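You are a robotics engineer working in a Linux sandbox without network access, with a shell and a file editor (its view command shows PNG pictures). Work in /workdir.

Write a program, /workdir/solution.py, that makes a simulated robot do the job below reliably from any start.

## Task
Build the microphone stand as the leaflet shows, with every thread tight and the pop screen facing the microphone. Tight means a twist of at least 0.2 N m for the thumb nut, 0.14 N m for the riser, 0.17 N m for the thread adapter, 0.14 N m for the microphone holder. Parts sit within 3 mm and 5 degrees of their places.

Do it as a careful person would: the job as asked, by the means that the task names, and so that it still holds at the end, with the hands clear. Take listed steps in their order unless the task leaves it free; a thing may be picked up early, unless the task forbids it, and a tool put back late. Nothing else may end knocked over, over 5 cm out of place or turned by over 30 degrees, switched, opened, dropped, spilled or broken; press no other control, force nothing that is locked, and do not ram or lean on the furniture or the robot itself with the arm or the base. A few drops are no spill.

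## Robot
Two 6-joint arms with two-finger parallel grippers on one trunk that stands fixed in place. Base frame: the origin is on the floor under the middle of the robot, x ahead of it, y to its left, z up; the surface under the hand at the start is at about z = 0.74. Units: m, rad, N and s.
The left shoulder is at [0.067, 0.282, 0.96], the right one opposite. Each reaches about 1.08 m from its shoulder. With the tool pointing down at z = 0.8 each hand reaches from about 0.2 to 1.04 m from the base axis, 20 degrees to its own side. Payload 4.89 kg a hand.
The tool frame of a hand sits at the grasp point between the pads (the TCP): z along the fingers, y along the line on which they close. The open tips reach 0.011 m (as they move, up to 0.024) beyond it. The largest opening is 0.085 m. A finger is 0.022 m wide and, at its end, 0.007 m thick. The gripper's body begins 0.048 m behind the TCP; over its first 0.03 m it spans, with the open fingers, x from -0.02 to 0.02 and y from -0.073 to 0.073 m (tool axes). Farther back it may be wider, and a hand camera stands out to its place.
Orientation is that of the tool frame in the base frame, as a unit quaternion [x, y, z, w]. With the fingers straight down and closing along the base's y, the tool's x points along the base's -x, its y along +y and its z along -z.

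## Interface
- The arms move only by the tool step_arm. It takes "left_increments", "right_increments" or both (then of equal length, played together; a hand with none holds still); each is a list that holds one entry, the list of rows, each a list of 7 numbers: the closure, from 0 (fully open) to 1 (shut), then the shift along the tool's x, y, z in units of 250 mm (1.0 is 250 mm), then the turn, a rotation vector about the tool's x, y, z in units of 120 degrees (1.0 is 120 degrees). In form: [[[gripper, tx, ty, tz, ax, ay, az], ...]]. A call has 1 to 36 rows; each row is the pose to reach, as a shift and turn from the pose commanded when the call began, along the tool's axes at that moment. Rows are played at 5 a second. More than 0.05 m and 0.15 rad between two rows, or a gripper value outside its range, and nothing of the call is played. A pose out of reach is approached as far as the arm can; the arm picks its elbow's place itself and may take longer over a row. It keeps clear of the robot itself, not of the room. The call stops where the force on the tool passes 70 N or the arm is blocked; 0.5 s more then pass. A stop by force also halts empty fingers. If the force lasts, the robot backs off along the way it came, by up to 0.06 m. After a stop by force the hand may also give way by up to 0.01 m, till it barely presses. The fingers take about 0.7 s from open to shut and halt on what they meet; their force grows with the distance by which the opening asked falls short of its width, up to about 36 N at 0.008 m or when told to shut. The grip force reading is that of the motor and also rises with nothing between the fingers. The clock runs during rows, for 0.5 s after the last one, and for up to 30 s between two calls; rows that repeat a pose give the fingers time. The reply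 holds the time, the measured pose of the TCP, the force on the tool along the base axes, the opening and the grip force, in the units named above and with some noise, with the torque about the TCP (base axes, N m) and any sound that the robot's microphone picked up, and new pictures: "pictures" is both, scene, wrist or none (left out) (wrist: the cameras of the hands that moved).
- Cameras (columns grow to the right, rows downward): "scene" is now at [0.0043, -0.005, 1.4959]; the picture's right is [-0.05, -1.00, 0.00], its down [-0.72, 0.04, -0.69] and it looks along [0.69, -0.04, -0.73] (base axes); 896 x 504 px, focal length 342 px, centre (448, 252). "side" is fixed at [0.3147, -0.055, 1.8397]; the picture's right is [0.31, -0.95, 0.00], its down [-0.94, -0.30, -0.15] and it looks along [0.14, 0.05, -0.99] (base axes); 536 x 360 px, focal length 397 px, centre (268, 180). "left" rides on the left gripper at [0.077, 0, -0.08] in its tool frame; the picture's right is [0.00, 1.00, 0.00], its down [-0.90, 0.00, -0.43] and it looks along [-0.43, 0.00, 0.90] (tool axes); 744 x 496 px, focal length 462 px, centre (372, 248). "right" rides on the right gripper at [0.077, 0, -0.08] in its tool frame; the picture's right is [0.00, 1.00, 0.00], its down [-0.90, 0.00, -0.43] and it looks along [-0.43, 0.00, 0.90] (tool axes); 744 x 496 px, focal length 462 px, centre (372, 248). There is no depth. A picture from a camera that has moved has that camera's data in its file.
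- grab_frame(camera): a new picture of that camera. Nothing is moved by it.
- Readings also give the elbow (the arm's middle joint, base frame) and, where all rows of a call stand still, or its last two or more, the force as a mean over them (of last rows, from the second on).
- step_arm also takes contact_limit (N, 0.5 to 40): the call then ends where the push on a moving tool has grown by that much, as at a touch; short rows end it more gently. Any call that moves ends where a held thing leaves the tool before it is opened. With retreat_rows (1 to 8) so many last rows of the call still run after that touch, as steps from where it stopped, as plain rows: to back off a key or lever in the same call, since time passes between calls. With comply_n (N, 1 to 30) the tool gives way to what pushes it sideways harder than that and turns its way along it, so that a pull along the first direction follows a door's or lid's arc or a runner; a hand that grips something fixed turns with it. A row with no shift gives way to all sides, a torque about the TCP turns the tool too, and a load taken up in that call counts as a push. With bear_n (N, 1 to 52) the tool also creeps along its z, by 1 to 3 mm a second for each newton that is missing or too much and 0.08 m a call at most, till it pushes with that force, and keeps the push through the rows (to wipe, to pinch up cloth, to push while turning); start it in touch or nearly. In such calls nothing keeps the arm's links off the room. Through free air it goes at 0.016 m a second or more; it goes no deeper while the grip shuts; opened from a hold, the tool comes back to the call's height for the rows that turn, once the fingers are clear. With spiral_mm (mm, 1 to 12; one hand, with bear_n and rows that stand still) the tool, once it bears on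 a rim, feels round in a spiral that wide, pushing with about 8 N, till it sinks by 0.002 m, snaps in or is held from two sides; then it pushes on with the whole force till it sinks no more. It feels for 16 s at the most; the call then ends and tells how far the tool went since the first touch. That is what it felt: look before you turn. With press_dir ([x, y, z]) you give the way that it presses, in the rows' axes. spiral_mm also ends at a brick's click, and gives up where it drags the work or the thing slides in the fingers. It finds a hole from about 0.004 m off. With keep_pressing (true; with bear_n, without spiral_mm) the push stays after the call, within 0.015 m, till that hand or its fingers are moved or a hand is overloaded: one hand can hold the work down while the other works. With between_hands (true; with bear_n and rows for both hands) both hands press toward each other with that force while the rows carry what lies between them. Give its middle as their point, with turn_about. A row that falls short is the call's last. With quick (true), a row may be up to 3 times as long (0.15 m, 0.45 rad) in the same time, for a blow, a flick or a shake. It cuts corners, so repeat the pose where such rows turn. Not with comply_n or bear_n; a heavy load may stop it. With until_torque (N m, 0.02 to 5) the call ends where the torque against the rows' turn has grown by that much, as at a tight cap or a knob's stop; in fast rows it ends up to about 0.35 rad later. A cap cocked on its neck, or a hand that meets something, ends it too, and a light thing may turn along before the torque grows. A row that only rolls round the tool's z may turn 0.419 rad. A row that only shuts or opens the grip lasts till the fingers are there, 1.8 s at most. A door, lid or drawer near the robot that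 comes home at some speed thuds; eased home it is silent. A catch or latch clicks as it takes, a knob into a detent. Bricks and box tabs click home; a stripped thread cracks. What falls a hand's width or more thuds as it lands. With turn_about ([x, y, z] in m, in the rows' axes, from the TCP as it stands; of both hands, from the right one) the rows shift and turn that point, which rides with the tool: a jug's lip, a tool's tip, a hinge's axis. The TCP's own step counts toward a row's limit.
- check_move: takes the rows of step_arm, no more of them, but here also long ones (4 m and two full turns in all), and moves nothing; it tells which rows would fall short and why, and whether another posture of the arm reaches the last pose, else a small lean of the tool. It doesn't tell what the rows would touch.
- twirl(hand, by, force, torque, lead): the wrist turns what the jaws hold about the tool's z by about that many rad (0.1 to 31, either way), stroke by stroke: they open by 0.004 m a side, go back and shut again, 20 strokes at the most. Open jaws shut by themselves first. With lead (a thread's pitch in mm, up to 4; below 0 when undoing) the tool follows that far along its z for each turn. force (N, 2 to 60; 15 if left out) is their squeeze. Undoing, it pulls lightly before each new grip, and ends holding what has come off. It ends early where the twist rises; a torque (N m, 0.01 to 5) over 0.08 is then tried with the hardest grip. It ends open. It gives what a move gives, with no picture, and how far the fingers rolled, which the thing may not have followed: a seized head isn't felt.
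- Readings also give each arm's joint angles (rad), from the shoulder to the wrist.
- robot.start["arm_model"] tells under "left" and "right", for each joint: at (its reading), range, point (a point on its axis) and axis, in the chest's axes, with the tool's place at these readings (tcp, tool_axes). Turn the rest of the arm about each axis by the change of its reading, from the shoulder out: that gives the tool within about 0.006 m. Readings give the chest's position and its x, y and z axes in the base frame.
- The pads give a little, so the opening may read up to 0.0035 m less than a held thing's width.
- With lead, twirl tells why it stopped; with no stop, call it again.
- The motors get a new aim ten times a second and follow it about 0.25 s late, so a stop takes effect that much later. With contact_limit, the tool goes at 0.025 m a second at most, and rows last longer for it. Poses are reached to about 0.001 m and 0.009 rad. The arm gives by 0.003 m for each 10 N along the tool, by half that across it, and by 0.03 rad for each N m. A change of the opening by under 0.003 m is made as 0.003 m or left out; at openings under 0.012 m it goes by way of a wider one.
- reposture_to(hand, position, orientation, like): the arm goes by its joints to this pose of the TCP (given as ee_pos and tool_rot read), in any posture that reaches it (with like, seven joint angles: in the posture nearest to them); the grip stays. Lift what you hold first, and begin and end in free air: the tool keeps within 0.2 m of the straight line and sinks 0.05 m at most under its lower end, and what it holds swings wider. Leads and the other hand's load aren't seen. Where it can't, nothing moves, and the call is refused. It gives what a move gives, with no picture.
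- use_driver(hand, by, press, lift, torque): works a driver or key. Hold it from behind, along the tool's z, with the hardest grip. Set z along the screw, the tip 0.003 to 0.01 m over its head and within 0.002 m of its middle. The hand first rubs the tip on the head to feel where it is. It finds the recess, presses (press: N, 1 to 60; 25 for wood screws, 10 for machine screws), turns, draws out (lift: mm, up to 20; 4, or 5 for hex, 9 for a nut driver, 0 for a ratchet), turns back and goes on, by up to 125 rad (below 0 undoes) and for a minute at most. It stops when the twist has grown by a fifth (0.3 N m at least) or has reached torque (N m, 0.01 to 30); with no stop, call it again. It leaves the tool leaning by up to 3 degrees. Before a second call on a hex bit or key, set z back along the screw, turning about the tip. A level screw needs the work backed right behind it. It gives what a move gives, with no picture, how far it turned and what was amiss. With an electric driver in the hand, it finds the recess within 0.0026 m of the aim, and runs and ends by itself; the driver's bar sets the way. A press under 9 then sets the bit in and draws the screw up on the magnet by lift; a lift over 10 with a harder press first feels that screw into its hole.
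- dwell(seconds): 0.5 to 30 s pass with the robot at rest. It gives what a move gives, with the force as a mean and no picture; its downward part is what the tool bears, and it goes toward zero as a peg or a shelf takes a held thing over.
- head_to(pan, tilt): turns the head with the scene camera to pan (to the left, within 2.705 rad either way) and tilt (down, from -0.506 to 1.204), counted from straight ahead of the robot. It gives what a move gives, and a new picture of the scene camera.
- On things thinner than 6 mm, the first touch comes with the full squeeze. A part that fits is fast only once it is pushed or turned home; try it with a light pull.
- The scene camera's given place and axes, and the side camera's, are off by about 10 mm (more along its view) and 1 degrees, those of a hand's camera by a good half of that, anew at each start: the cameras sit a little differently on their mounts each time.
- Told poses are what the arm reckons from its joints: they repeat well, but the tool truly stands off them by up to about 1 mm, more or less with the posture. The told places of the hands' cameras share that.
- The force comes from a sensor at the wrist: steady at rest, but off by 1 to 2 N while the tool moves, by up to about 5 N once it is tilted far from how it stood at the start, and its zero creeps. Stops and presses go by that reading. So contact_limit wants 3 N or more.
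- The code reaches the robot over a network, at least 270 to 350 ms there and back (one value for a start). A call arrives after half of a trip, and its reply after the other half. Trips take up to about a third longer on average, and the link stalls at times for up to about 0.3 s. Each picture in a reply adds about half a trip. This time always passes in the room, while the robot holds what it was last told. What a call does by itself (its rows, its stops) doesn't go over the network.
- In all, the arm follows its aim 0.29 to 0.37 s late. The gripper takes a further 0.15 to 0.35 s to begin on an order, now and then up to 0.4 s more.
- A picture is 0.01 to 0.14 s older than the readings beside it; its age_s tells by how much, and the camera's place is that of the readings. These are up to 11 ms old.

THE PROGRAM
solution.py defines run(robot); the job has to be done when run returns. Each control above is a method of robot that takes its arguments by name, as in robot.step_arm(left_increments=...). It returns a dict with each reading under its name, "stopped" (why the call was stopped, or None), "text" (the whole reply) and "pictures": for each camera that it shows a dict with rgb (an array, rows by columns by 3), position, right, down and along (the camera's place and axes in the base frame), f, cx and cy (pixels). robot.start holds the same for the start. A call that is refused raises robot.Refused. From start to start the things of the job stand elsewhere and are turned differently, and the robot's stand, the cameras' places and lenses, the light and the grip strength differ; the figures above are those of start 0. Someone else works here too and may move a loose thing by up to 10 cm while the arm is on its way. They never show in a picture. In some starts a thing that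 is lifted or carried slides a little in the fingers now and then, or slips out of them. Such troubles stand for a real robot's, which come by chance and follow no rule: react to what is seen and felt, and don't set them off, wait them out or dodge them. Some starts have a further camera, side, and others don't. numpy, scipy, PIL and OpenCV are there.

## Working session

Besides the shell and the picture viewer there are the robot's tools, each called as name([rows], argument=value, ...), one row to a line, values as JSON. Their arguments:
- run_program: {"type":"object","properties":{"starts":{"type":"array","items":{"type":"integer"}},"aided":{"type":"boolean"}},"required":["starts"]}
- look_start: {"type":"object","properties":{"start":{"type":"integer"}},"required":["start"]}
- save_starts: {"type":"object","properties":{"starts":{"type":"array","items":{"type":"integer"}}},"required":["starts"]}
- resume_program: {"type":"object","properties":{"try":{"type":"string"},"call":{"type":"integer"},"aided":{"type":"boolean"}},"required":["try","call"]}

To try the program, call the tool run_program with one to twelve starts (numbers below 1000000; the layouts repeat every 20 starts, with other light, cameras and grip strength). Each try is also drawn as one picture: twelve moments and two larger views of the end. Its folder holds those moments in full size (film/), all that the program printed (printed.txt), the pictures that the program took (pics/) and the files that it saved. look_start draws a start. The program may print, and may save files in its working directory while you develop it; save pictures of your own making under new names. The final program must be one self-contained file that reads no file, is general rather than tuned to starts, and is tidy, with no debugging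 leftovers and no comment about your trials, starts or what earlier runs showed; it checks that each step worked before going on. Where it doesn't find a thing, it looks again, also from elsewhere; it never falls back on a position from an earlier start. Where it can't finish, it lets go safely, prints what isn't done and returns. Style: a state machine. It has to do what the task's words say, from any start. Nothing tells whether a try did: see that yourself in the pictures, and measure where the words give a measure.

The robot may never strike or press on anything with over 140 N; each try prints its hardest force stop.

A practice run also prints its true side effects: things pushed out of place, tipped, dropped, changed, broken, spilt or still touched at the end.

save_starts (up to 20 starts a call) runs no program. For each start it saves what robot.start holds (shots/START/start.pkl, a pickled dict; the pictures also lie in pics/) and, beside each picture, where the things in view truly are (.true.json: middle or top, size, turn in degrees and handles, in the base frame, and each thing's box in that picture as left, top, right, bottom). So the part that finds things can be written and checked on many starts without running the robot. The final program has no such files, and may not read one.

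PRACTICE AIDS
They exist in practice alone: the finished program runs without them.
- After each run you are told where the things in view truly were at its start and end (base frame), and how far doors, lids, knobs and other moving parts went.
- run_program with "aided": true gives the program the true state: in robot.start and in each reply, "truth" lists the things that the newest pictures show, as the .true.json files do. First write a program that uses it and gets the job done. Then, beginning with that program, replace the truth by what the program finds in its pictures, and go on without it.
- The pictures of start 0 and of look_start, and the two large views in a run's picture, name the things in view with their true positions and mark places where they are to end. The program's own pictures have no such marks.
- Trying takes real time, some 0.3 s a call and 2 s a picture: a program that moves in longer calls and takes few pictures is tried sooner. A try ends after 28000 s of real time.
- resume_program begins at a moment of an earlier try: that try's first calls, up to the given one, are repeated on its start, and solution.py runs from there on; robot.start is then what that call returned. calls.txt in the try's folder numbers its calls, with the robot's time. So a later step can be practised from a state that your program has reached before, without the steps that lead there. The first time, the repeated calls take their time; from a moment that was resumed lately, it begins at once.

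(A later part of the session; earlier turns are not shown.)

View /workdir/v/a.png

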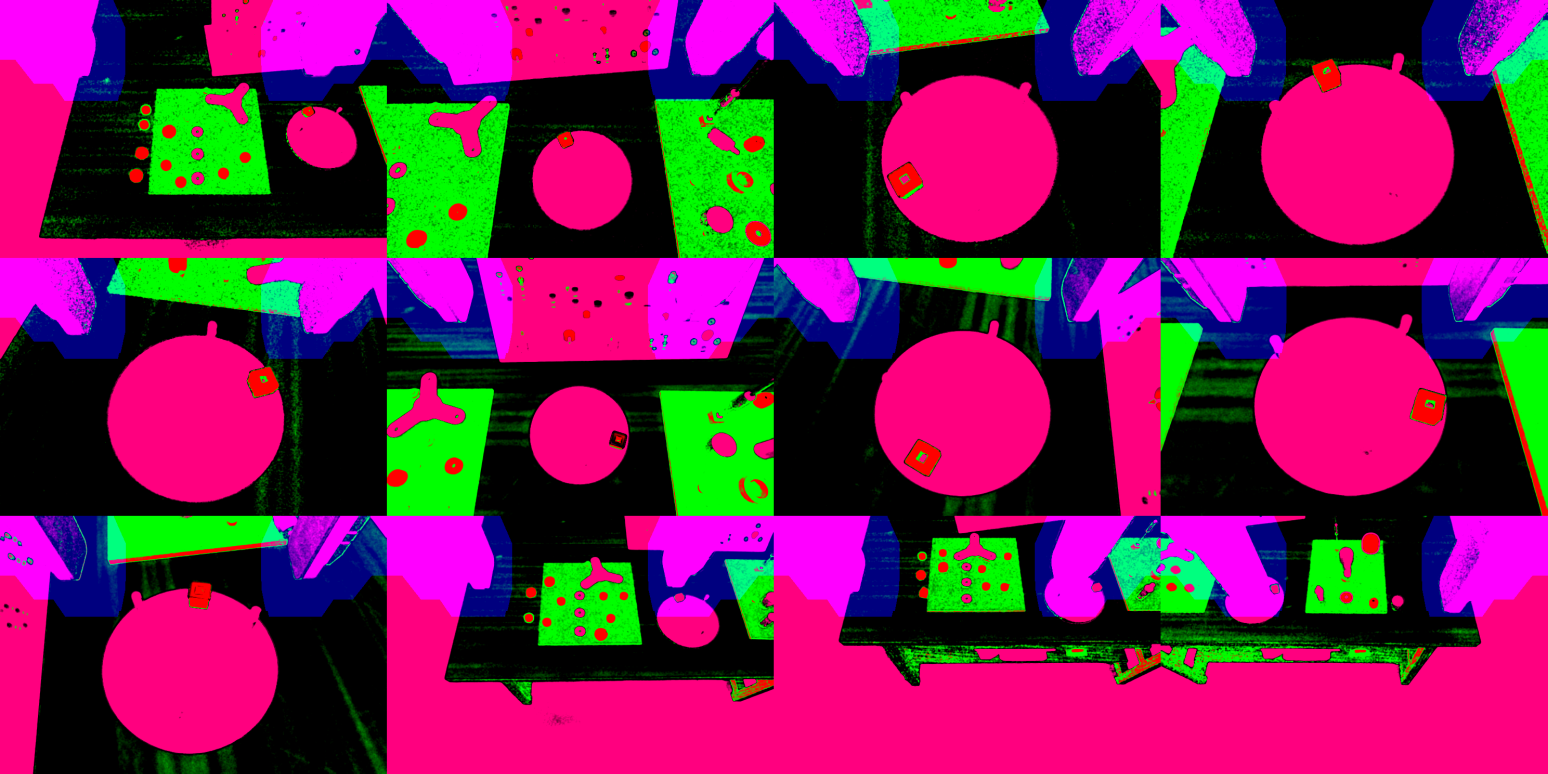

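```bash
cd /workdir && ls && wc -l src/*.py && cat src/a_geometry.py src/b_parts.py src/b_tool.py
```

```text
__pycache__
a.txt
an1.py
an10.py
an2.py
an3.py
an4.py
an5.py
an6.py
an7.py
an8.py
an9.py
b.txt
both.sh
build.py
cal
data.py
dev_rec.py
exp2.py
exp3.py
exp4.py
exp_base.py
lib.py
m0.pkl
meas.py
mk.sh
mont.py
pics
rd.py
runs
sheet.py
shots
solution.py
src
start0
t_cal.py
t_kin.py
truth.py
v
  286 src/a_geometry.py
   96 src/b_parts.py
   62 src/b_tool.py
  214 src/c_vision.py
  133 src/d_finding.py
  164 src/e_arms.py
  955 total
"""Builds the microphone stand of the leaflet with a two-armed robot.

The hand cameras are calibrated on the stand base, every part is found by fitting its shape to the
pictures, and each leaflet step runs through the states find, pick, (stand up), mount and verify.
Lengths are in metres, except in the part drawings and gripper outlines, which are in millimetres.
"""
from dataclasses import dataclass, field
from enum import Enum, auto
from functools import cached_property
from itertools import product

import cv2
import numpy as np
from scipy.spatial.transform import Rotation

# ------------------------------------------------------------------------------------------------
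# Geometry
# ------------------------------------------------------------------------------------------------

MM = 1e-3
DEG = np.pi / 180
EX, EY, UP = np.eye(3)
TOOL_DOWN = np.diag([-1.0, 1.0, -1.0])


def norm(v):
    return np.linalg.norm(v, axis=-1)


def unit(v):
    return v / np.maximum(norm(v), 1e-12)[..., None]


def wrap(angle, period=2 * np.pi):
    return (angle + period / 2) % period - period / 2


def angle_between(a, b):
    return np.arctan2(norm(np.cross(a, b)), np.dot(a, b))


def heading(v):
    return np.arctan2(v[1], v[0])


def level(azimuth):
    return np.array([np.cos(azimuth), np.sin(azimuth), 0.0])


def turn(vector):
    """Rotation matrix of a rotation vector."""
    return cv2.Rodrigues(np.array(vector, float))[0]


def turn_vector(matrix):
    return Rotation.from_matrix(matrix).as_rotvec()


def swing(a, b):
    """The smallest rotation that takes direction a to direction b."""
    axis = np.cross(a, b)
    if norm(axis) < 1e-9:
        axis = np.cross(a, EX if abs(a[0]) < 0.9 else EY)
    return turn(unit(axis) * angle_between(a, b))


class Pose:
    """A rigid frame: origin p and axes in the columns of R."""

    def __init__(self, p=(0, 0, 0), R=np.eye(3)):
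        self.p, self.R = np.array(p, float), np.array(R, float)

    def __matmul__(self, other):
        return Pose(self.R @ other.p + self.p, self.R @ other.R)

    @property
    def z(self):
        return self.R[:, 2]

    @property
    def tilt(self):
        return angle_between(self.z, UP)

    def inverse(self):
        return Pose(-self.R.T @ self.p, self.R.T)

    def to_world(self, points):
        return np.asarray(points) @ self.R.T + self.p

    def to_local(self, points):
        return (np.asarray(points) - self.p) @ self.R

    def shifted(self, offset):
        return Pose(self.p + offset, self.R)

    def turned(self, rotation, about):
        return Pose(rotation @ (self.p - about) + about, rotation @ self.R)


def circle(radius, centre=(0, 0), start=0.0, stop=2 * np.pi, count=24):
    angles = np.linspace(start, stop, count, endpoint=stop - start < 2 * np.pi)
    return np.c_[np.cos(angles), np.sin(angles)] * radius + centre


def square(side, centre=(0, 0)):
    return np.array([(1, 1), (-1, 1), (-1, -1), (1, -1)]) * side / 2 + centre


# ------------------------------------------------------------------------------------------------
# Shapes: solids with the edges that a camera sees of them
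# ------------------------------------------------------------------------------------------------

def fill(image, pixels, convex=False):
    corners = np.round(np.clip(pixels, -4000, 4000) * 8).astype(np.int32)
    cv2.fillPoly(image, [cv2.convexHull(corners) if convex else corners], 1, shift=3)


class Stencil:
    """Tells which points of a plane lie inside an outline with holes."""

    CELL = 0.1 * MM

    def __init__(self, outline, holes=()):
        self.low = outline.min(0) - 3 * self.CELL
        width, height = ((outline.max(0) - self.low) / self.CELL).astype(int) + 4
        image = np.zeros((height, width), np.uint8)
        for value, loop in [(1, outline)] + [(0, hole) for hole in holes]:
            cv2.fillPoly(image, [np.round((loop - self.low) / self.CELL).astype(np.int32)], value)
        self.image = cv2.erode(image, np.ones((5, 5), np.uint8)) > 0

    def inside(self, a, b):
        column = np.clip(((a - self.low[0]) / self.CELL + 0.5).astype(int), 0, self.image.shape[1] - 1)
        row = np.clip(((b - self.low[1]) / self.CELL + 0.5).astype(int), 0, self.image.shape[0] - 1)
        return self.image[row, column]


def outward_normals(loop):
    """Normals of the sides of a counter-clockwise polygon."""
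    along = unit(np.roll(loop, -1, 0) - loop)
    return np.c_[along[:, 1], -along[:, 0]]


class Lathe:
    """A body of revolution; its (radius, height) profile runs counter-clockwise."""

    def __init__(self, profile, frame=Pose()):
        self.profile, self.frame = np.array(profile, float) * MM, frame
        self.normals = outward_normals(self.profile)
        self.stencil = Stencil(np.where(self.profile[:, :1] > 0, self.profile, self.profile - [MM, 0]))
        self.rings = np.array([np.c_[circle(radius), np.full(24, height)] for radius, height in self.profile])

    def paint(self, image, project):
        rings = project(self.frame.to_world(self.rings))
        for i in np.flatnonzero(self.normals[:, 0] > 0.1):
            fill(image, np.concatenate([rings[i], rings[(i + 1) % len(rings)]]), convex=True)

    def inside(self, points):
        return self.stencil.inside(np.hypot(points[..., 0], points[..., 1]), points[..., 2])

    def creases(self, spacing):
        """Rows of point, tangent and the normals of the two faces that meet there."""
        rows = []
        for i, (radius, height) in enumerate(self.profile):
            if radius > 0:
                ring = np.pad(circle(1.0, count=max(12, int(2 * np.pi * radius / spacing))), ((0, 0), (0, 1)))
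                faces = [ring * n[0] + UP * n[1] for n in (self.normals[i - 1], self.normals[i])]
                rows.append(np.stack([ring * radius + UP * height, np.cross(UP, ring), *faces], 1))
        return np.concatenate(rows)

    def sides(self, spacing):
        """Rows of radius, height and normal along the outer walls."""
        rows = []
        for a, b, normal in zip(self.profile, np.roll(self.profile, -1, 0), self.normals):
            if normal[0] > 0.1 and a[0] + b[0] > 0:
                count = int(norm(b - a) / spacing + 0.5)
                rows += [[*(a + (b - a) * (k + 0.5) / count), *normal] for k in range(count)]
        return np.array(rows).reshape(-1, 4)

    def skin(self, spacing):
        points = []
        for a, b in zip(self.profile, np.roll(self.profile, -1, 0)):
            for radius, height in np.linspace(a, b, int(norm(b - a) / spacing) + 1, endpoint=False):
                ring = circle(radius, count=int(2 * np.pi * radius / spacing) + 1)
                points.append(np.c_[ring, np.full(len(ring), height)])
        return np.concatenate(points)


class Prism:
    """A counter-clockwise outline with holes, drawn out between two heights."""

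    def __init__(self, outline, bottom, top, holes=(), frame=Pose()):
        self.loops = [np.array(outline) * MM] + [np.array(hole)[::-1] * MM for hole in holes]
        self.bottom, self.top, self.frame = bottom * MM, top * MM, frame
        self.stencil = Stencil(self.loops[0], self.loops[1:])

    def paint(self, image, project):
        for height in np.linspace(self.bottom, self.top, 3):
            fill(image, project(self.frame.to_world(np.c_[self.loops[0], np.full(len(self.loops[0]), height)])))

    def inside(self, points):
        within = (points[..., 2] > self.bottom + 0.2 * MM) & (points[..., 2] < self.top - 0.2 * MM)
        return within & self.stencil.inside(points[..., 0], points[..., 1])

    def creases(self, spacing):
        rows = []
        for loop in self.loops:
            normals = np.pad(outward_normals(loop), ((0, 0), (0, 1)))
            corners = np.pad(loop, ((0, 0), (0, 1)))
            for i, (a, b) in enumerate(zip(corners, np.roll(corners, -1, 0))):
                count = max(1, int(norm(b - a) / spacing))
                for k in range(count):
                    point = a + (b - a) * (k + 0.5) / count
                    rows.append([point + UP * self.top, unit(b - a), normals[i], UP])
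                    rows.append([point + UP * self.bottom, unit(b - a), normals[i], -UP])
                if normals[i - 1] @ normals[i] < 0.5:
                    heights = np.arange(self.bottom + spacing, self.top - spacing / 2, spacing)
                    rows += [[a + UP * height, UP, normals[i - 1], normals[i]] for height in heights]
        return np.array(rows)

    def sides(self, spacing):
        return np.zeros((0, 4))

    def skin(self, spacing):
        low, high = self.loops[0].min(0), self.loops[0].max(0)
        x, y = np.meshgrid(*[np.arange(a + spacing / 2, b, spacing) for a, b in zip(low, high)])
        face = np.stack([x, y, np.full_like(x, self.top)], -1)[self.stencil.inside(x, y)]
        return np.concatenate([face, self.creases(spacing)[:, 0]])


class Shape:
    """A rigid union of solids. Its origin is the middle of its underside, and its z points up."""

    def __init__(self, *solids, spacing=1.5 * MM):
        self.solids = solids
        self.round = all(isinstance(s, Lathe) and not s.frame.p.any() for s in solids)
        self.walls = [solid.sides(spacing) for solid in solids]
        creases = []
        for solid in solids:
            rows = solid.creases(spacing) @ solid.frame.R.T
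            rows[:, 0] += solid.frame.p
            creases.append(rows)
        self.creases = np.concatenate(creases)
        self.skin = np.concatenate([s.frame.to_world(s.skin(2.5 * spacing)) for s in solids])
        self.height = self.skin[:, 2].max()
        self.radius = norm(self.skin[:, :2]).max()
        self.middle = UP * self.height / 2
        self.reach = norm(self.skin - self.middle).max()

    def inside(self, points):
        return np.any([solid.inside(solid.frame.to_local(points)) for solid in self.solids], 0)

    def hides(self, points, eye):
        """Which of the points this shape hides from the eye; all in the shape's own frame."""
        rays = unit(eye - points)
        closest = np.einsum("ij,ij->i", self.middle - points, rays)
        miss = norm(points + rays * closest[:, None] - self.middle)
        near = np.flatnonzero((miss < self.reach) & (closest > -self.reach))
        hidden = np.zeros(len(points), bool)
        if len(near):
            half = np.sqrt(self.reach ** 2 - miss[near] ** 2)
            first, last = np.maximum(closest[near] - half, 0.5 * MM), closest[near] + half
            steps = first[:, None] + np.maximum(last - first, 0)[:, None] * np.linspace(0, 1, 36) ** 1.5
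            hidden[near] = self.inside(points[near, None] + rays[near, None] * steps[..., None]).any(1)
        return hidden

    def edges(self, eye):
        """Points, tangents and weights of the edges that face the eye, hidden ones included."""
        point, tangent, first, second = self.creases.transpose(1, 0, 2)
        sight = unit(eye - point)
        facing = np.stack([np.einsum("ij,ij->i", sight, n) for n in (first, second)]) > 0
        sharp = np.einsum("ij,ij->i", first, second) < 0.3
        weight = np.where(facing[0] != facing[1], 1.0, np.where(sharp, 0.4, 0.0) * facing[0])
        parts = [(point[weight > 0], tangent[weight > 0], weight[weight > 0])]
        for solid, wall in zip(self.solids, self.walls):
            local = solid.frame.to_local(eye)
            radius, height, outward, upward = wall.T
            cosine = (radius - upward * (local[2] - height) / outward) / max(norm(local[:2]), 1e-9)
            seen = np.abs(cosine) < 1
            for sign in (-1, 1):
                angle = heading(local) + sign * np.arccos(cosine[seen])
                ring = np.c_[np.cos(angle), np.sin(angle), np.zeros_like(angle)]
                rim = ring * radius[seen, None] + UP * height[seen, None]
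                along = UP * outward[seen, None] - ring * upward[seen, None]
                parts.append((solid.frame.to_world(rim), along @ solid.frame.R.T, np.ones(len(rim))))
        return [np.concatenate(column) for column in zip(*parts)]


# ------------------------------------------------------------------------------------------------
# The kit, drawn in millimetres
# ------------------------------------------------------------------------------------------------

STUD_ANGLES = np.array([-30, 90, 210]) * DEG
STUDS = [level(angle) * 54 for angle in STUD_ANGLES]
SOCKET = np.array([0, -60, 0])
TRAY_HEIGHT = 9 * MM
BASE_HEIGHT = 20 * MM
ON_EDGE = turn(EX * np.pi / 2)


def at(x, y, z=0):
    return Pose(np.array([x, y, z]) * MM)


def rectangle(x0, x1, y0, y1):
    return np.array([(x1, y1), (x0, y1), (x0, y0), (x1, y0)])


def ring_shape(outer, inner, height, chamfer, lead):
    return Shape(Lathe([(inner + lead, 0), (outer - chamfer, 0), (outer, chamfer), (outer, height - chamfer),
                        (outer - chamfer, height), (inner + lead, height), (inner, height - lead), (inner, lead)]))


def base_shape():
    disc = Lathe([(0, 2), (77.9, 2), (77.9, 16), (74, 19.9), (0, 19.9)])
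    studs = [Lathe([(0, 19), (3.9, 19), (3.9, 61.6), (2.7, 62.8), (0, 62.8)], at(*stud)) for stud in STUDS]
    socket = Prism(square(18.8, SOCKET[:2]), 19, 36, [square(7.9, SOCKET[:2])])
    return Shape(disc, *studs, socket, spacing=2 * MM)


def plate_shape():
    arm, hub = 12.1, 22.1
    root = np.arcsin(arm / hub)
    rim = []
    for angle, stud in zip(STUD_ANGLES, STUDS):
        rim.append(circle(arm, stud[:2], angle - np.pi / 2, angle + np.pi / 2, 16))
        rim.append(circle(hub, (0, 0), angle + root, angle + 120 * DEG - root, 8))
    boss = Lathe([(0, 5), (12.9, 5), (12.9, 19.2), (11.9, 20.2), (3.9, 20.2), (3.9, 26.9), (2.7, 28.1), (0, 28.1)])
    return Shape(Prism(np.concatenate(rim), 0, 6, [circle(4.5, stud[:2], count=20) for stud in STUDS]), boss)


def pop_screen_shape():
    rod = Lathe([(0, 17), (2.9, 17), (2.9, 59.5), (5.8, 59.5), (6.8, 60.5), (6.8, 94), (5.8, 95), (2.9, 95),
                 (2.9, 165), (0, 165)])
    disc = Lathe([(0, -1), (30.5, -1), (30.5, -3), (33, -3), (33.9, -2.1), (33.9, 2.1), (33, 3), (30.5, 3), (30.5, 1),
                  (0, 1)], Pose(UP * 198 * MM, ON_EDGE))
    return Shape(Prism(square(7.4), 0, 18), rod, disc, spacing=1.8 * MM)


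def peg(x, y, radius, height):
    return Lathe([(0, 8), (radius, 8), (radius, 8.4 + height), (radius - 0.6, 9 + height), (0, 9 + height)], at(x, y))


def post(x, y):
    return Lathe([(0, 8), (8, 8), (8, 16), (3.4, 16), (3.4, 19.4), (2.8, 20), (0, 20)], at(x, y))


def washer_tray_shape():
    pegs = [peg(x, y, 3.2, 6) for x in (-105, -50, 5) for y in (-95, -40, 90)]
    posts = [post(x, 25) for x in (-105, -50, 5)] + [post(*(level(a * DEG)[:2] * 54 + [70, 0])) for a in (0, 120, 240)]
    return Shape(Prism(rectangle(-135, 135, -130, 130), 0, 9), *pegs, *posts, spacing=2 * MM)


def collar_tray_shape():
    pegs = [peg(-95, -70, 3.8, 7), peg(-95, 70, 3.8, 7), peg(-20, 70, 6.7, 6), post(-95, 0)]
    cup = Lathe([(12.8, 8), (18.8, 8), (18.8, 24), (17.8, 25), (12.8, 25)], at(-20, 0))
    block = Prism(square(18.3, (85, 30)), 8, 26.2, [square(8, (85, 30))])
    return Shape(Prism(rectangle(-135, 135, -110, 110), 0, 9), *pegs, cup, block, spacing=2 * MM)


SHAPES = {
    "base": base_shape(),
    "bush": ring_shape(11, 4.4, 12.1, 1.3, 1.3),
    "plate": plate_shape(),
    "washer": ring_shape(12, 4.4, 4, 0.5, 0.5),
    "nut": Shape(Lathe([(4.1, 0), (8.3, 0), (8.3, 4.6), (13.1, 4.6), (13.6, 5.1), (13.6, 14.5), (13.1, 15), (4.1, 15)])),
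    "riser": Shape(Lathe([(4, 0), (11, 0), (11, 7), (11.3, 8), (11.3, 30), (11, 31), (11, 37.8), (4.6, 37.8),
                          (4.6, 50.6), (3.2, 52), (0, 52), (0, 12), (4, 12)])),
    "collar": ring_shape(14.9, 5.2, 5.2, 0.8, 1),
    "adapter": Shape(Lathe([(4.8, 0), (10.5, 0), (11.2, 0.7), (11.2, 17), (10.2, 18), (7.8, 18), (7.8, 23.8), (6.5, 25.1),
                            (0, 25.1), (0, 12), (4.8, 12)])),
    "holder": Shape(Lathe([(8, 0), (12.3, 0), (12.3, 8.3), (16, 14), (16, 36.8), (13.6, 36.8), (12.4, 35.6),
                           (12.4, 13.7), (0, 13.7), (0, 10), (8, 10)])),
    "microphone": Shape(Lathe([(0, 0), (11.8, 0), (11.8, 54), (17, 67.6), (17, 89.8), (13.6, 96.2), (0, 99)]),
                        spacing=2 * MM),
    "windscreen": Shape(Lathe([(17, 0), (23.8, 0), (24.8, 1), (24.8, 29.3), (20.7, 37), (12.6, 42.5), (0, 44), (0, 36),
                               (17, 28)]), spacing=2 * MM),
    "pop screen": pop_screen_shape(),
    "washer tray": washer_tray_shape(),
    "collar tray": collar_tray_shape(),
    "leaflet": Shape(Prism(rectangle(0, 297, -210, 210), -4, 0, frame=Pose(UP * 4 * MM, turn(-EY * 61 * DEG))),
                     Prism(rectangle(5, 150, -210, 210), 0, 4), spacing=5 * MM),
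}


# ------------------------------------------------------------------------------------------------
# The gripper's outline
# ------------------------------------------------------------------------------------------------

FULL_OPENING = 85.2 * MM
CAMERA_IN_TOOL = Pose([0.077, 0, -0.08], turn(-EY * 25.46 * DEG) @ turn(UP * 90 * DEG))


def tip_reach(gap):
    """How far the finger tips reach beyond the TCP at this opening."""
    return np.sqrt((57.5 * MM) ** 2 - (gap / 2 - 5.7 * MM) ** 2) - 33 * MM


def gripper_boxes(gap):
    """Low and high corners, in the tool frame, of boxes that enclose the hand; the pads come first."""
    half, tip = gap / 2 / MM, tip_reach(gap) / MM
    finger = [((-6.5, half, tip - 10), (6.5, half + 7.5, tip)),
              ((-11, half, tip - 38), (11, half + 7.5, tip - 1.5)),
              ((-9, half + 5, tip - 40), (9, half + 17, tip - 11)),
              ((-21, half, tip - 62), (21, half + 34, tip - 36))]
    boxes = []
    for low, high in finger:
        boxes += [(low, high), ((low[0], -high[1], low[2]), (high[0], -low[1], high[2]))]
    span = 66 + half / 4
    boxes += [((-12, -half - 47, -60), (12, half + 47, -38)), ((-24, -span, -100), (24, span, -46)),
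              ((-58, -43, -150), (45, 43, -78)), ((40, -26, -128), (108, 26, -66))]
    return np.array(boxes) * MM


def box_corners(boxes):
    return np.stack([boxes[:, picks, (0, 1, 2)] for picks in product((0, 1), repeat=3)], 1)


def box_distance(boxes, points):
    """Least signed distance between the boxes and the points."""
    if not len(points):
        return np.inf
    excess = np.abs(points[:, None] - boxes.mean(1)) - (boxes[:, 1] - boxes[:, 0]) / 2
    return (norm(np.maximum(excess, 0)) + np.minimum(excess.max(-1), 0)).min()


def segment_distance(a, b, points):
    if not len(points):
        return np.inf
    share = np.clip((points - a) @ (b - a) / ((b - a) @ (b - a)), 0, 1)
    return norm(points - a - share[:, None] * (b - a)).min()


def pads_shape():
    """The ends of the open fingers, in the tool frame."""
    tip, half = tip_reach(FULL_OPENING) / MM, FULL_OPENING / 2 / MM
    face = np.concatenate([[(11, tip - 13)], circle(4.85, (6.15, tip - 4.85), 0, np.pi / 2, 5),
                           circle(4.85, (-6.15, tip - 4.85), np.pi / 2, np.pi, 5), [(-11, tip - 13)]])
    shape = Shape(*[Prism(face, *sorted(side * np.array([half + 0.1, half + 6.6])), frame=Pose(R=ON_EDGE))
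                    for side in (-1, 1)], spacing=MM)
    shape.creases = shape.creases[shape.creases[:, 0, 2] > (tip - 11) * MM]
    return shape


SHAPES["pads"] = pads_shape()
```

```bash
cd /workdir && cat src/c_vision.py src/d_finding.py
```

```text
# ------------------------------------------------------------------------------------------------
# Pictures and the fitting of shapes to them
# ------------------------------------------------------------------------------------------------

def ramp(value, low, high):
    return np.clip((value - low) / (high - low), 0, 1)


def chroma(rgb):
    """The logarithms of red over green and of blue over green."""
    logs = np.log(rgb + 6.0)
    return logs[..., ::2] - logs[..., 1:2]


class Camera:
    """How a hand camera truly sits and sees, relative to what it tells."""

    def __init__(self):
        self.offset, self.zoom = Pose(), 1.0
        self.wood = None
        self.calibrated = False

    def balance(self, rgb):
        """Notes how the camera shows the bench's wood, from a picture that is mostly bench."""
        pixels = cv2.blur(rgb, (5, 5))[::4, ::4].reshape(-1, 3).astype(np.float32)
        tints = chroma(pixels)
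        warm = tints[:, 0] - tints[:, 1] > 0.5
        self.wood = np.median(tints[warm & (pixels[:, 1] >= np.median(pixels[warm, 1]))], 0)


class View:
    """One picture of a hand camera, with the hand itself masked out."""

    def __init__(self, picture, camera, hand, gap):
        axes = np.array([picture["right"], picture["down"], picture["along"]]).T
        self.told = Pose(picture["position"], Rotation.from_matrix(axes).as_matrix())
        self.tool = self.told @ CAMERA_IN_TOOL.inverse()
        self.bias = hand.p - self.tool.p
        self.camera, self.gap = camera, gap
        self.told_focal = picture["f"]
        self.centre = np.array([picture["cx"], picture["cy"]]) - 0.5
        self.rgb = picture["rgb"]
        self.smooth = cv2.GaussianBlur(np.sqrt(self.rgb.astype(np.float32)) * 16, (0, 0), 0.7)
        self.mask_hand()

    def mask_hand(self):
        self.blind = np.zeros(self.rgb.shape[:2], np.uint8)
        for corners in box_corners(gripper_boxes(self.gap)[:8]):
            fill(self.blind, self.project(self.tool.to_world(corners)), convex=True)
        margin = 5 if self.camera.calibrated else 71
        self.blind = cv2.dilate(self.blind, np.ones((margin, margin), np.uint8))

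    @property
    def pose(self):
        return self.told @ self.camera.offset

    @property
    def focal(self):
        return self.told_focal * self.camera.zoom

    @cached_property
    def tones(self):
        """For each pixel, how much it looks like each material, from 0 to 1."""
        tint = chroma(cv2.GaussianBlur(self.rgb.astype(np.float32), (0, 0), 0.9)) - self.camera.wood
        red, blue = tint[..., 0], tint[..., 1]
        tones = {"red": ramp(red, 0.28, 0.48), "brass": ramp(-blue, 0.15, 0.28), "blue": ramp(blue - red, 0.9, 1.2)}
        tones["grey"] = ramp(blue - red, 0.08, 0.22) - tones["blue"]
        tones["any"] = np.max(list(tones.values()), 0)
        tones["tray"] = ramp(red, 0.02, 0.08) * (1 - tones["any"])
        return tones

    def project(self, points):
        local = self.pose.to_local(points)
        return local[..., :2] / np.maximum(local[..., 2:], MM) * self.focal + self.centre

    def rays(self, pixels):
        flat = (np.asarray(pixels) - self.centre) / self.focal
        return unit(np.concatenate([flat, np.ones_like(flat[..., :1])], -1)) @ self.pose.R.T

    def on_level(self, pixels, height):
        rays, eye = self.rays(pixels), self.pose.p
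        return eye + rays * (height - eye[2]) / np.minimum(rays[..., 2:], -1e-3)

    def shows(self, pixels, border=4):
        rows, columns = self.blind.shape
        inside = (pixels >= border).all(-1) & (pixels < [columns - border, rows - border]).all(-1)
        return inside & (self.read(self.blind, pixels) == 0)

    @staticmethod
    def read(image, pixels):
        column = np.clip(np.round(pixels[..., 0]), 0, image.shape[1] - 1).astype(int)
        row = np.clip(np.round(pixels[..., 1]), 0, image.shape[0] - 1).astype(int)
        return image[row, column]


@dataclass(eq=False)
class Thing:
    """A shape at a pose."""

    kind: str
    pose: Pose

    @property
    def shape(self):
        return SHAPES[self.kind]

    @property
    def middle(self):
        return self.pose.to_world(self.shape.middle)

    @property
    def skin(self):
        return self.pose.to_world(self.shape.skin)

    def silhouette(self, view, corner=(0, 0), size=None):
        """The pixels that the thing covers, in the whole picture or in a square window of it."""
        image = np.zeros((size, size) if size else view.blind.shape, np.uint8)
        for solid in self.shape.solids:
            solid.paint(image, lambda points: view.project(self.pose.to_world(points)) - corner)
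        return image


@dataclass
class Outline:
    """The edge points of a thing that one view should show."""

    points: np.ndarray
    pixels: np.ndarray
    normals: np.ndarray
    weights: np.ndarray


def outline(view, thing, others=()):
    eye = view.pose.p
    points, tangents, weights = thing.shape.edges(thing.pose.to_local(eye))
    points, tangents = thing.pose.to_world(points), tangents @ thing.pose.R.T
    pixels = view.project(points)
    along = view.project(points + tangents * MM) - pixels
    keep = np.flatnonzero(view.shows(pixels) & (view.pose.to_local(points)[:, 2] > 0.03))
    for body in [thing] + [other for other in others if other is not thing]:
        keep = keep[~body.shape.hides(body.pose.to_local(points[keep]), body.pose.to_local(eye))]
    full = view.focal * MM / norm(points[keep] - eye)
    weights = weights[keep] * np.minimum(norm(along[keep]) / full, 1)
    along = unit(along[keep])
    return Outline(points[keep], pixels[keep], np.c_[along[:, 1], -along[:, 0]], weights)


def find_edges(view, line, span):
    """Signed distance to the likeliest edge across each outline point, and how clear that edge is."""
    steps = np.arange(-span - 1.5, span + 1.51, 0.5)
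    across = line.pixels[:, None] + line.normals[:, None] * steps[:, None]
    tangents = line.normals[:, None, ::-1] * [-1, 1]
    bands = [cv2.remap(view.smooth, (across + tangents * k).astype(np.float32), None, cv2.INTER_LINEAR,
                       borderMode=cv2.BORDER_REPLICATE) for k in (-1.5, 0, 1.5)]
    colours = np.mean(bands, 0)
    slope = colours[:, 2:] - colours[:, :-2]
    hue = slope - slope.mean(-1, keepdims=True)
    strength = np.sqrt((slope ** 2).mean(-1) + 3 * (hue ** 2).mean(-1))
    before, middle, after = strength[:, :-2], strength[:, 1:-1], strength[:, 2:]
    score = np.sqrt(middle) * (middle >= before) * (middle > after) * np.exp(-0.7 * (steps[2:-2] / span) ** 2)
    rows, best = np.arange(len(score)), score.argmax(1)
    a, b, c = before[rows, best], middle[rows, best], after[rows, best]
    offset = steps[2:-2][best] + 0.25 * np.clip((a - c) / np.minimum(a - 2 * b + c, -1e-6), -1, 1)
    return offset, np.clip((b - 2.5) / 6, 0, 1) * (score[rows, best] > 0)


def edge_equations(view, thing, others, span):
    """Edge points with their pixel gradients, misfits and robust weights."""
    line = outline(view, thing, others)
    if not len(line.points):
        return np.zeros((0, 3)), np.zeros((0, 3)), np.zeros(0), np.zeros(0)
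    offset, clarity = find_edges(view, line, span)
    camera = view.pose
    local = camera.to_local(line.points)
    depthwise = -np.einsum("ij,ij->i", line.normals, local[:, :2]) / local[:, 2]
    gradient = (np.c_[line.normals, depthwise] * view.focal / local[:, 2:]) @ camera.R.T
    weight = line.weights * clarity / (1 + (offset / (0.3 * span)) ** 2)
    return line.points, gradient, offset, weight


def agreement(views, thing, others=(), tolerance=1.0):
    """Share of the thing's expected edges that the pictures show, and how many were expected."""
    hits = total = 0.0
    for view in views:
        line = outline(view, thing, others)
        if len(line.points):
            offset, clarity = find_edges(view, line, 2.0)
            hits += (line.weights * clarity * np.exp(-0.5 * (offset / tolerance) ** 2)).sum()
            total += line.weights.sum()
    return hits / max(total, 1e-9), total


def fit_pose(views, thing, others=(), spans=(8, 5, 3, 3, 2, 2), slack=(0.02,) * 3 + (0.5,) * 3, axes=np.eye(3)):
    """Moves the thing onto the edges of the pictures.

    slack says how far it may be expected to be from where it is: three shifts of its middle and three
    turns, along the given axes.
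    """
    stiffness = np.diag(3.0 / np.array(slack) ** 2)
    moved = np.zeros(6)
    for span in spans:
        normal, right = stiffness.copy(), -stiffness @ moved
        middle = thing.middle
        for view in views:
            points, gradient, offset, weight = edge_equations(view, thing, others, span)
            rows = np.c_[gradient @ axes, np.cross(points - middle, gradient) @ axes]
            normal += rows.T @ (rows * weight[:, None])
            right += rows.T @ (offset * weight)
        step = np.linalg.solve(normal, right)
        moved += step
        thing.pose = thing.pose.turned(turn(axes @ step[3:]), middle).shifted(axes @ step[:3])
    return thing



# ------------------------------------------------------------------------------------------------
# Finding the bench, the base, the trays and the leaflet
# ------------------------------------------------------------------------------------------------

LEVEL = (1e-4, 1e-4)


def grid(centre, half_x, half_y, step):
    x, y = np.meshgrid(*[np.arange(-(half // step), half // step + 1) * step for half in (half_x, half_y)], indexing="ij")
    return centre + np.stack([x, y, np.zeros_like(x)], -1)


def tone_at(views, tone, points):
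    """The mean tone at the points over the views that show them, and the number of those views."""
    total, count = 0.0, 0
    for view in views:
        pixels = view.project(points)
        shown = view.shows(pixels)
        total, count = total + view.read(view.tones[tone], pixels) * shown, count + shown
    return total / np.maximum(count, 1), count


def sweep(views, tone, rim, outward, centre, half, yaws, step):
    """The level pose at which the tone is best found inside the rim points and not outside them."""
    best, best_score = None, -np.inf
    for fine in (False, True):
        centres = grid(centre, *half, step).reshape(-1, 3)
        for yaw in yaws:
            rotation = turn(UP * yaw)
            (inside, first), (outside, second) = [
                tone_at(views, tone, centres[:, None] + (rim + outward * side * step) @ rotation.T) for side in (-1, 1)]
            shown = first * second > 0
            scores = ((inside - outside) * shown).mean(1) / np.sqrt(np.maximum(shown.mean(1), 0.3))
            if scores.max() > best_score:
                best, best_score = Pose(centres[scores.argmax()], rotation), scores.max()
        if not fine:
            spread = np.linspace(-1, 1, 7) * (yaws[1] - yaws[0]) if len(yaws) > 1 else np.zeros(1)
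            centre, half, yaws = best.p, (1.5 * step, 1.5 * step), heading(best.R[:, 0]) + spread
            step, best_score = step / 3, -np.inf
    return best, best_score


def rim_of(loop, count):
    """Points along the sides of a polygon, and their outward normals."""
    shares = (np.arange(count) + 0.5) / count
    points = loop[:, None] + (np.roll(loop, -1, 0) - loop)[:, None] * shares[:, None]
    return [np.pad(a, ((0, 0), (0, 1))) for a in (points.reshape(-1, 2), np.repeat(outward_normals(loop), count, 0))]


def find_base(views, centre, half):
    """The base by its disc, turned to its brass socket; None where no such disc shows."""
    rim, outward = rim_of(circle(78 * MM), 1)
    pose, score = sweep(views, "any", rim + UP * 16 * MM, outward, centre, half, [0.0], 12 * MM)
    if score < 0.45:
        return None
    yaws = np.arange(0, 360, 2) * DEG
    socket = np.pad(circle(7, SOCKET[:2], count=12), ((0, 0), (0, 1))) * MM + UP * 34 * MM
    points = np.array([pose.p + socket @ turn(UP * yaw).T for yaw in yaws])
    scores = (tone_at(views, "brass", points)[0] - tone_at(views, "grey", points)[0]).mean(1)
    return Thing("base", Pose(pose.p, turn(UP * yaws[scores.argmax()])))


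def find_tray(views, kind, centre, half):
    rim, outward = rim_of(SHAPES[kind].solids[0].loops[0], 8)
    pose, score = sweep(views, "tray", rim + UP * TRAY_HEIGHT, outward, centre, half, np.arange(-36, 37, 6) * DEG, 15 * MM)
    if score < 0.4:
        return None
    return fit_pose(views, Thing(kind, pose), slack=(0.01, 0.01, 0.0005, *LEVEL, 0.05))


def find_leaflet(views, centre, half):
    board = SHAPES["leaflet"].solids[0].frame
    rim, outward = rim_of(rectangle(0, 0.16, -0.21, 0.21), 10)
    lower = outward[:, 0] < 0.5
    pose, score = sweep(views, "any", board.to_world(rim[lower]), outward[lower] @ board.R.T, centre, half,
                        np.arange(-36, 37, 6) * DEG, 15 * MM)
    if score < 0.25:
        return None
    return fit_pose(views, Thing("leaflet", pose), spans=(5, 3, 3), slack=(0.003, 0.003, 0.0005, *LEVEL, 0.02))


def bench_limits(views, centre):
    """The lowest and highest x and y of the bench top around a point of it."""
    points = grid(centre, 0.6, 0.9, 5 * MM)
    other, count = tone_at(views, "any", points)
    wood, seen = (other < 0.5) & (count > 0), count > 0
    limits = []
    for axis in (0, 1):
        across = np.abs(points[..., 1 - axis] - centre[1 - axis]) < (0.5, 0.12)[axis]
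        share = (wood & across).sum(1 - axis) / np.maximum((seen & across).sum(1 - axis), 1)
        places = points[..., axis].mean(1 - axis)[share > 0.3]
        limits.append((places.min(), places.max()))
    return np.array(limits).T


def calibrate(views, base):
    """Finds how the camera sits, from pictures of the base with the hand turned in different ways."""
    camera = views[0].camera
    seen = [find_base([view], base.pose.p, (0.06, 0.06)) for view in views]
    if None in seen:
        return False
    rows = np.concatenate([np.c_[np.eye(2), -view.tool.R[:2, :2]] for view in views])
    solved = np.linalg.lstsq(rows, np.concatenate([each.pose.p[:2] for each in seen]), rcond=None)[0]
    camera.offset = camera.offset.shifted(CAMERA_IN_TOOL.R.T @ [*solved[2:], 0])
    base.pose = find_base(views, np.array([*solved[:2], base.pose.p[2]]), (0.02, 0.02)).pose

    stiffness = np.diag(3 / np.array([0.02, 0.02, 0.002, *LEVEL, 0.2] + [0.015] * 3 + [0.03] * 3 + [0.002]) ** 2)
    moved = np.zeros(13)
    for number, span in enumerate((16, 12, 8, 6, 4, 3, 3, 3, 3, 3, 3)):
        normal, right = stiffness.copy(), -stiffness @ moved
        for view in views:
            view.mask_hand()
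            sets = [edge_equations(view, base, (), span)]
            if number >= 6:
                view.blind[:] = 0
                sets.append(edge_equations(view, Thing("pads", view.tool), (), (10, 7, 4, 3, 3)[number - 6]))
            for share, (points, gradient, offset, weight) in zip((1, 0), sets):
                local, slope = view.pose.to_local(points), gradient @ view.pose.R
                rows = np.c_[share * gradient, share * np.cross(points - base.middle, gradient),
                             -slope, -np.cross(local, slope), -slope[:, 2] * local[:, 2]]
                normal += rows.T @ (rows * weight[:, None])
                right += rows.T @ (offset * weight)
        step = np.linalg.solve(normal, right)
        moved += step
        base.pose = base.pose.turned(turn(step[3:6]), base.middle).shifted(step[:3])
        camera.offset = camera.offset @ Pose(step[6:9], turn(step[9:12]))
        camera.zoom *= 1 + step[12]
        camera.calibrated = number >= 3
    for view in views:
        view.mask_hand()
    return agreement(views, base)[0] > 0.5
```

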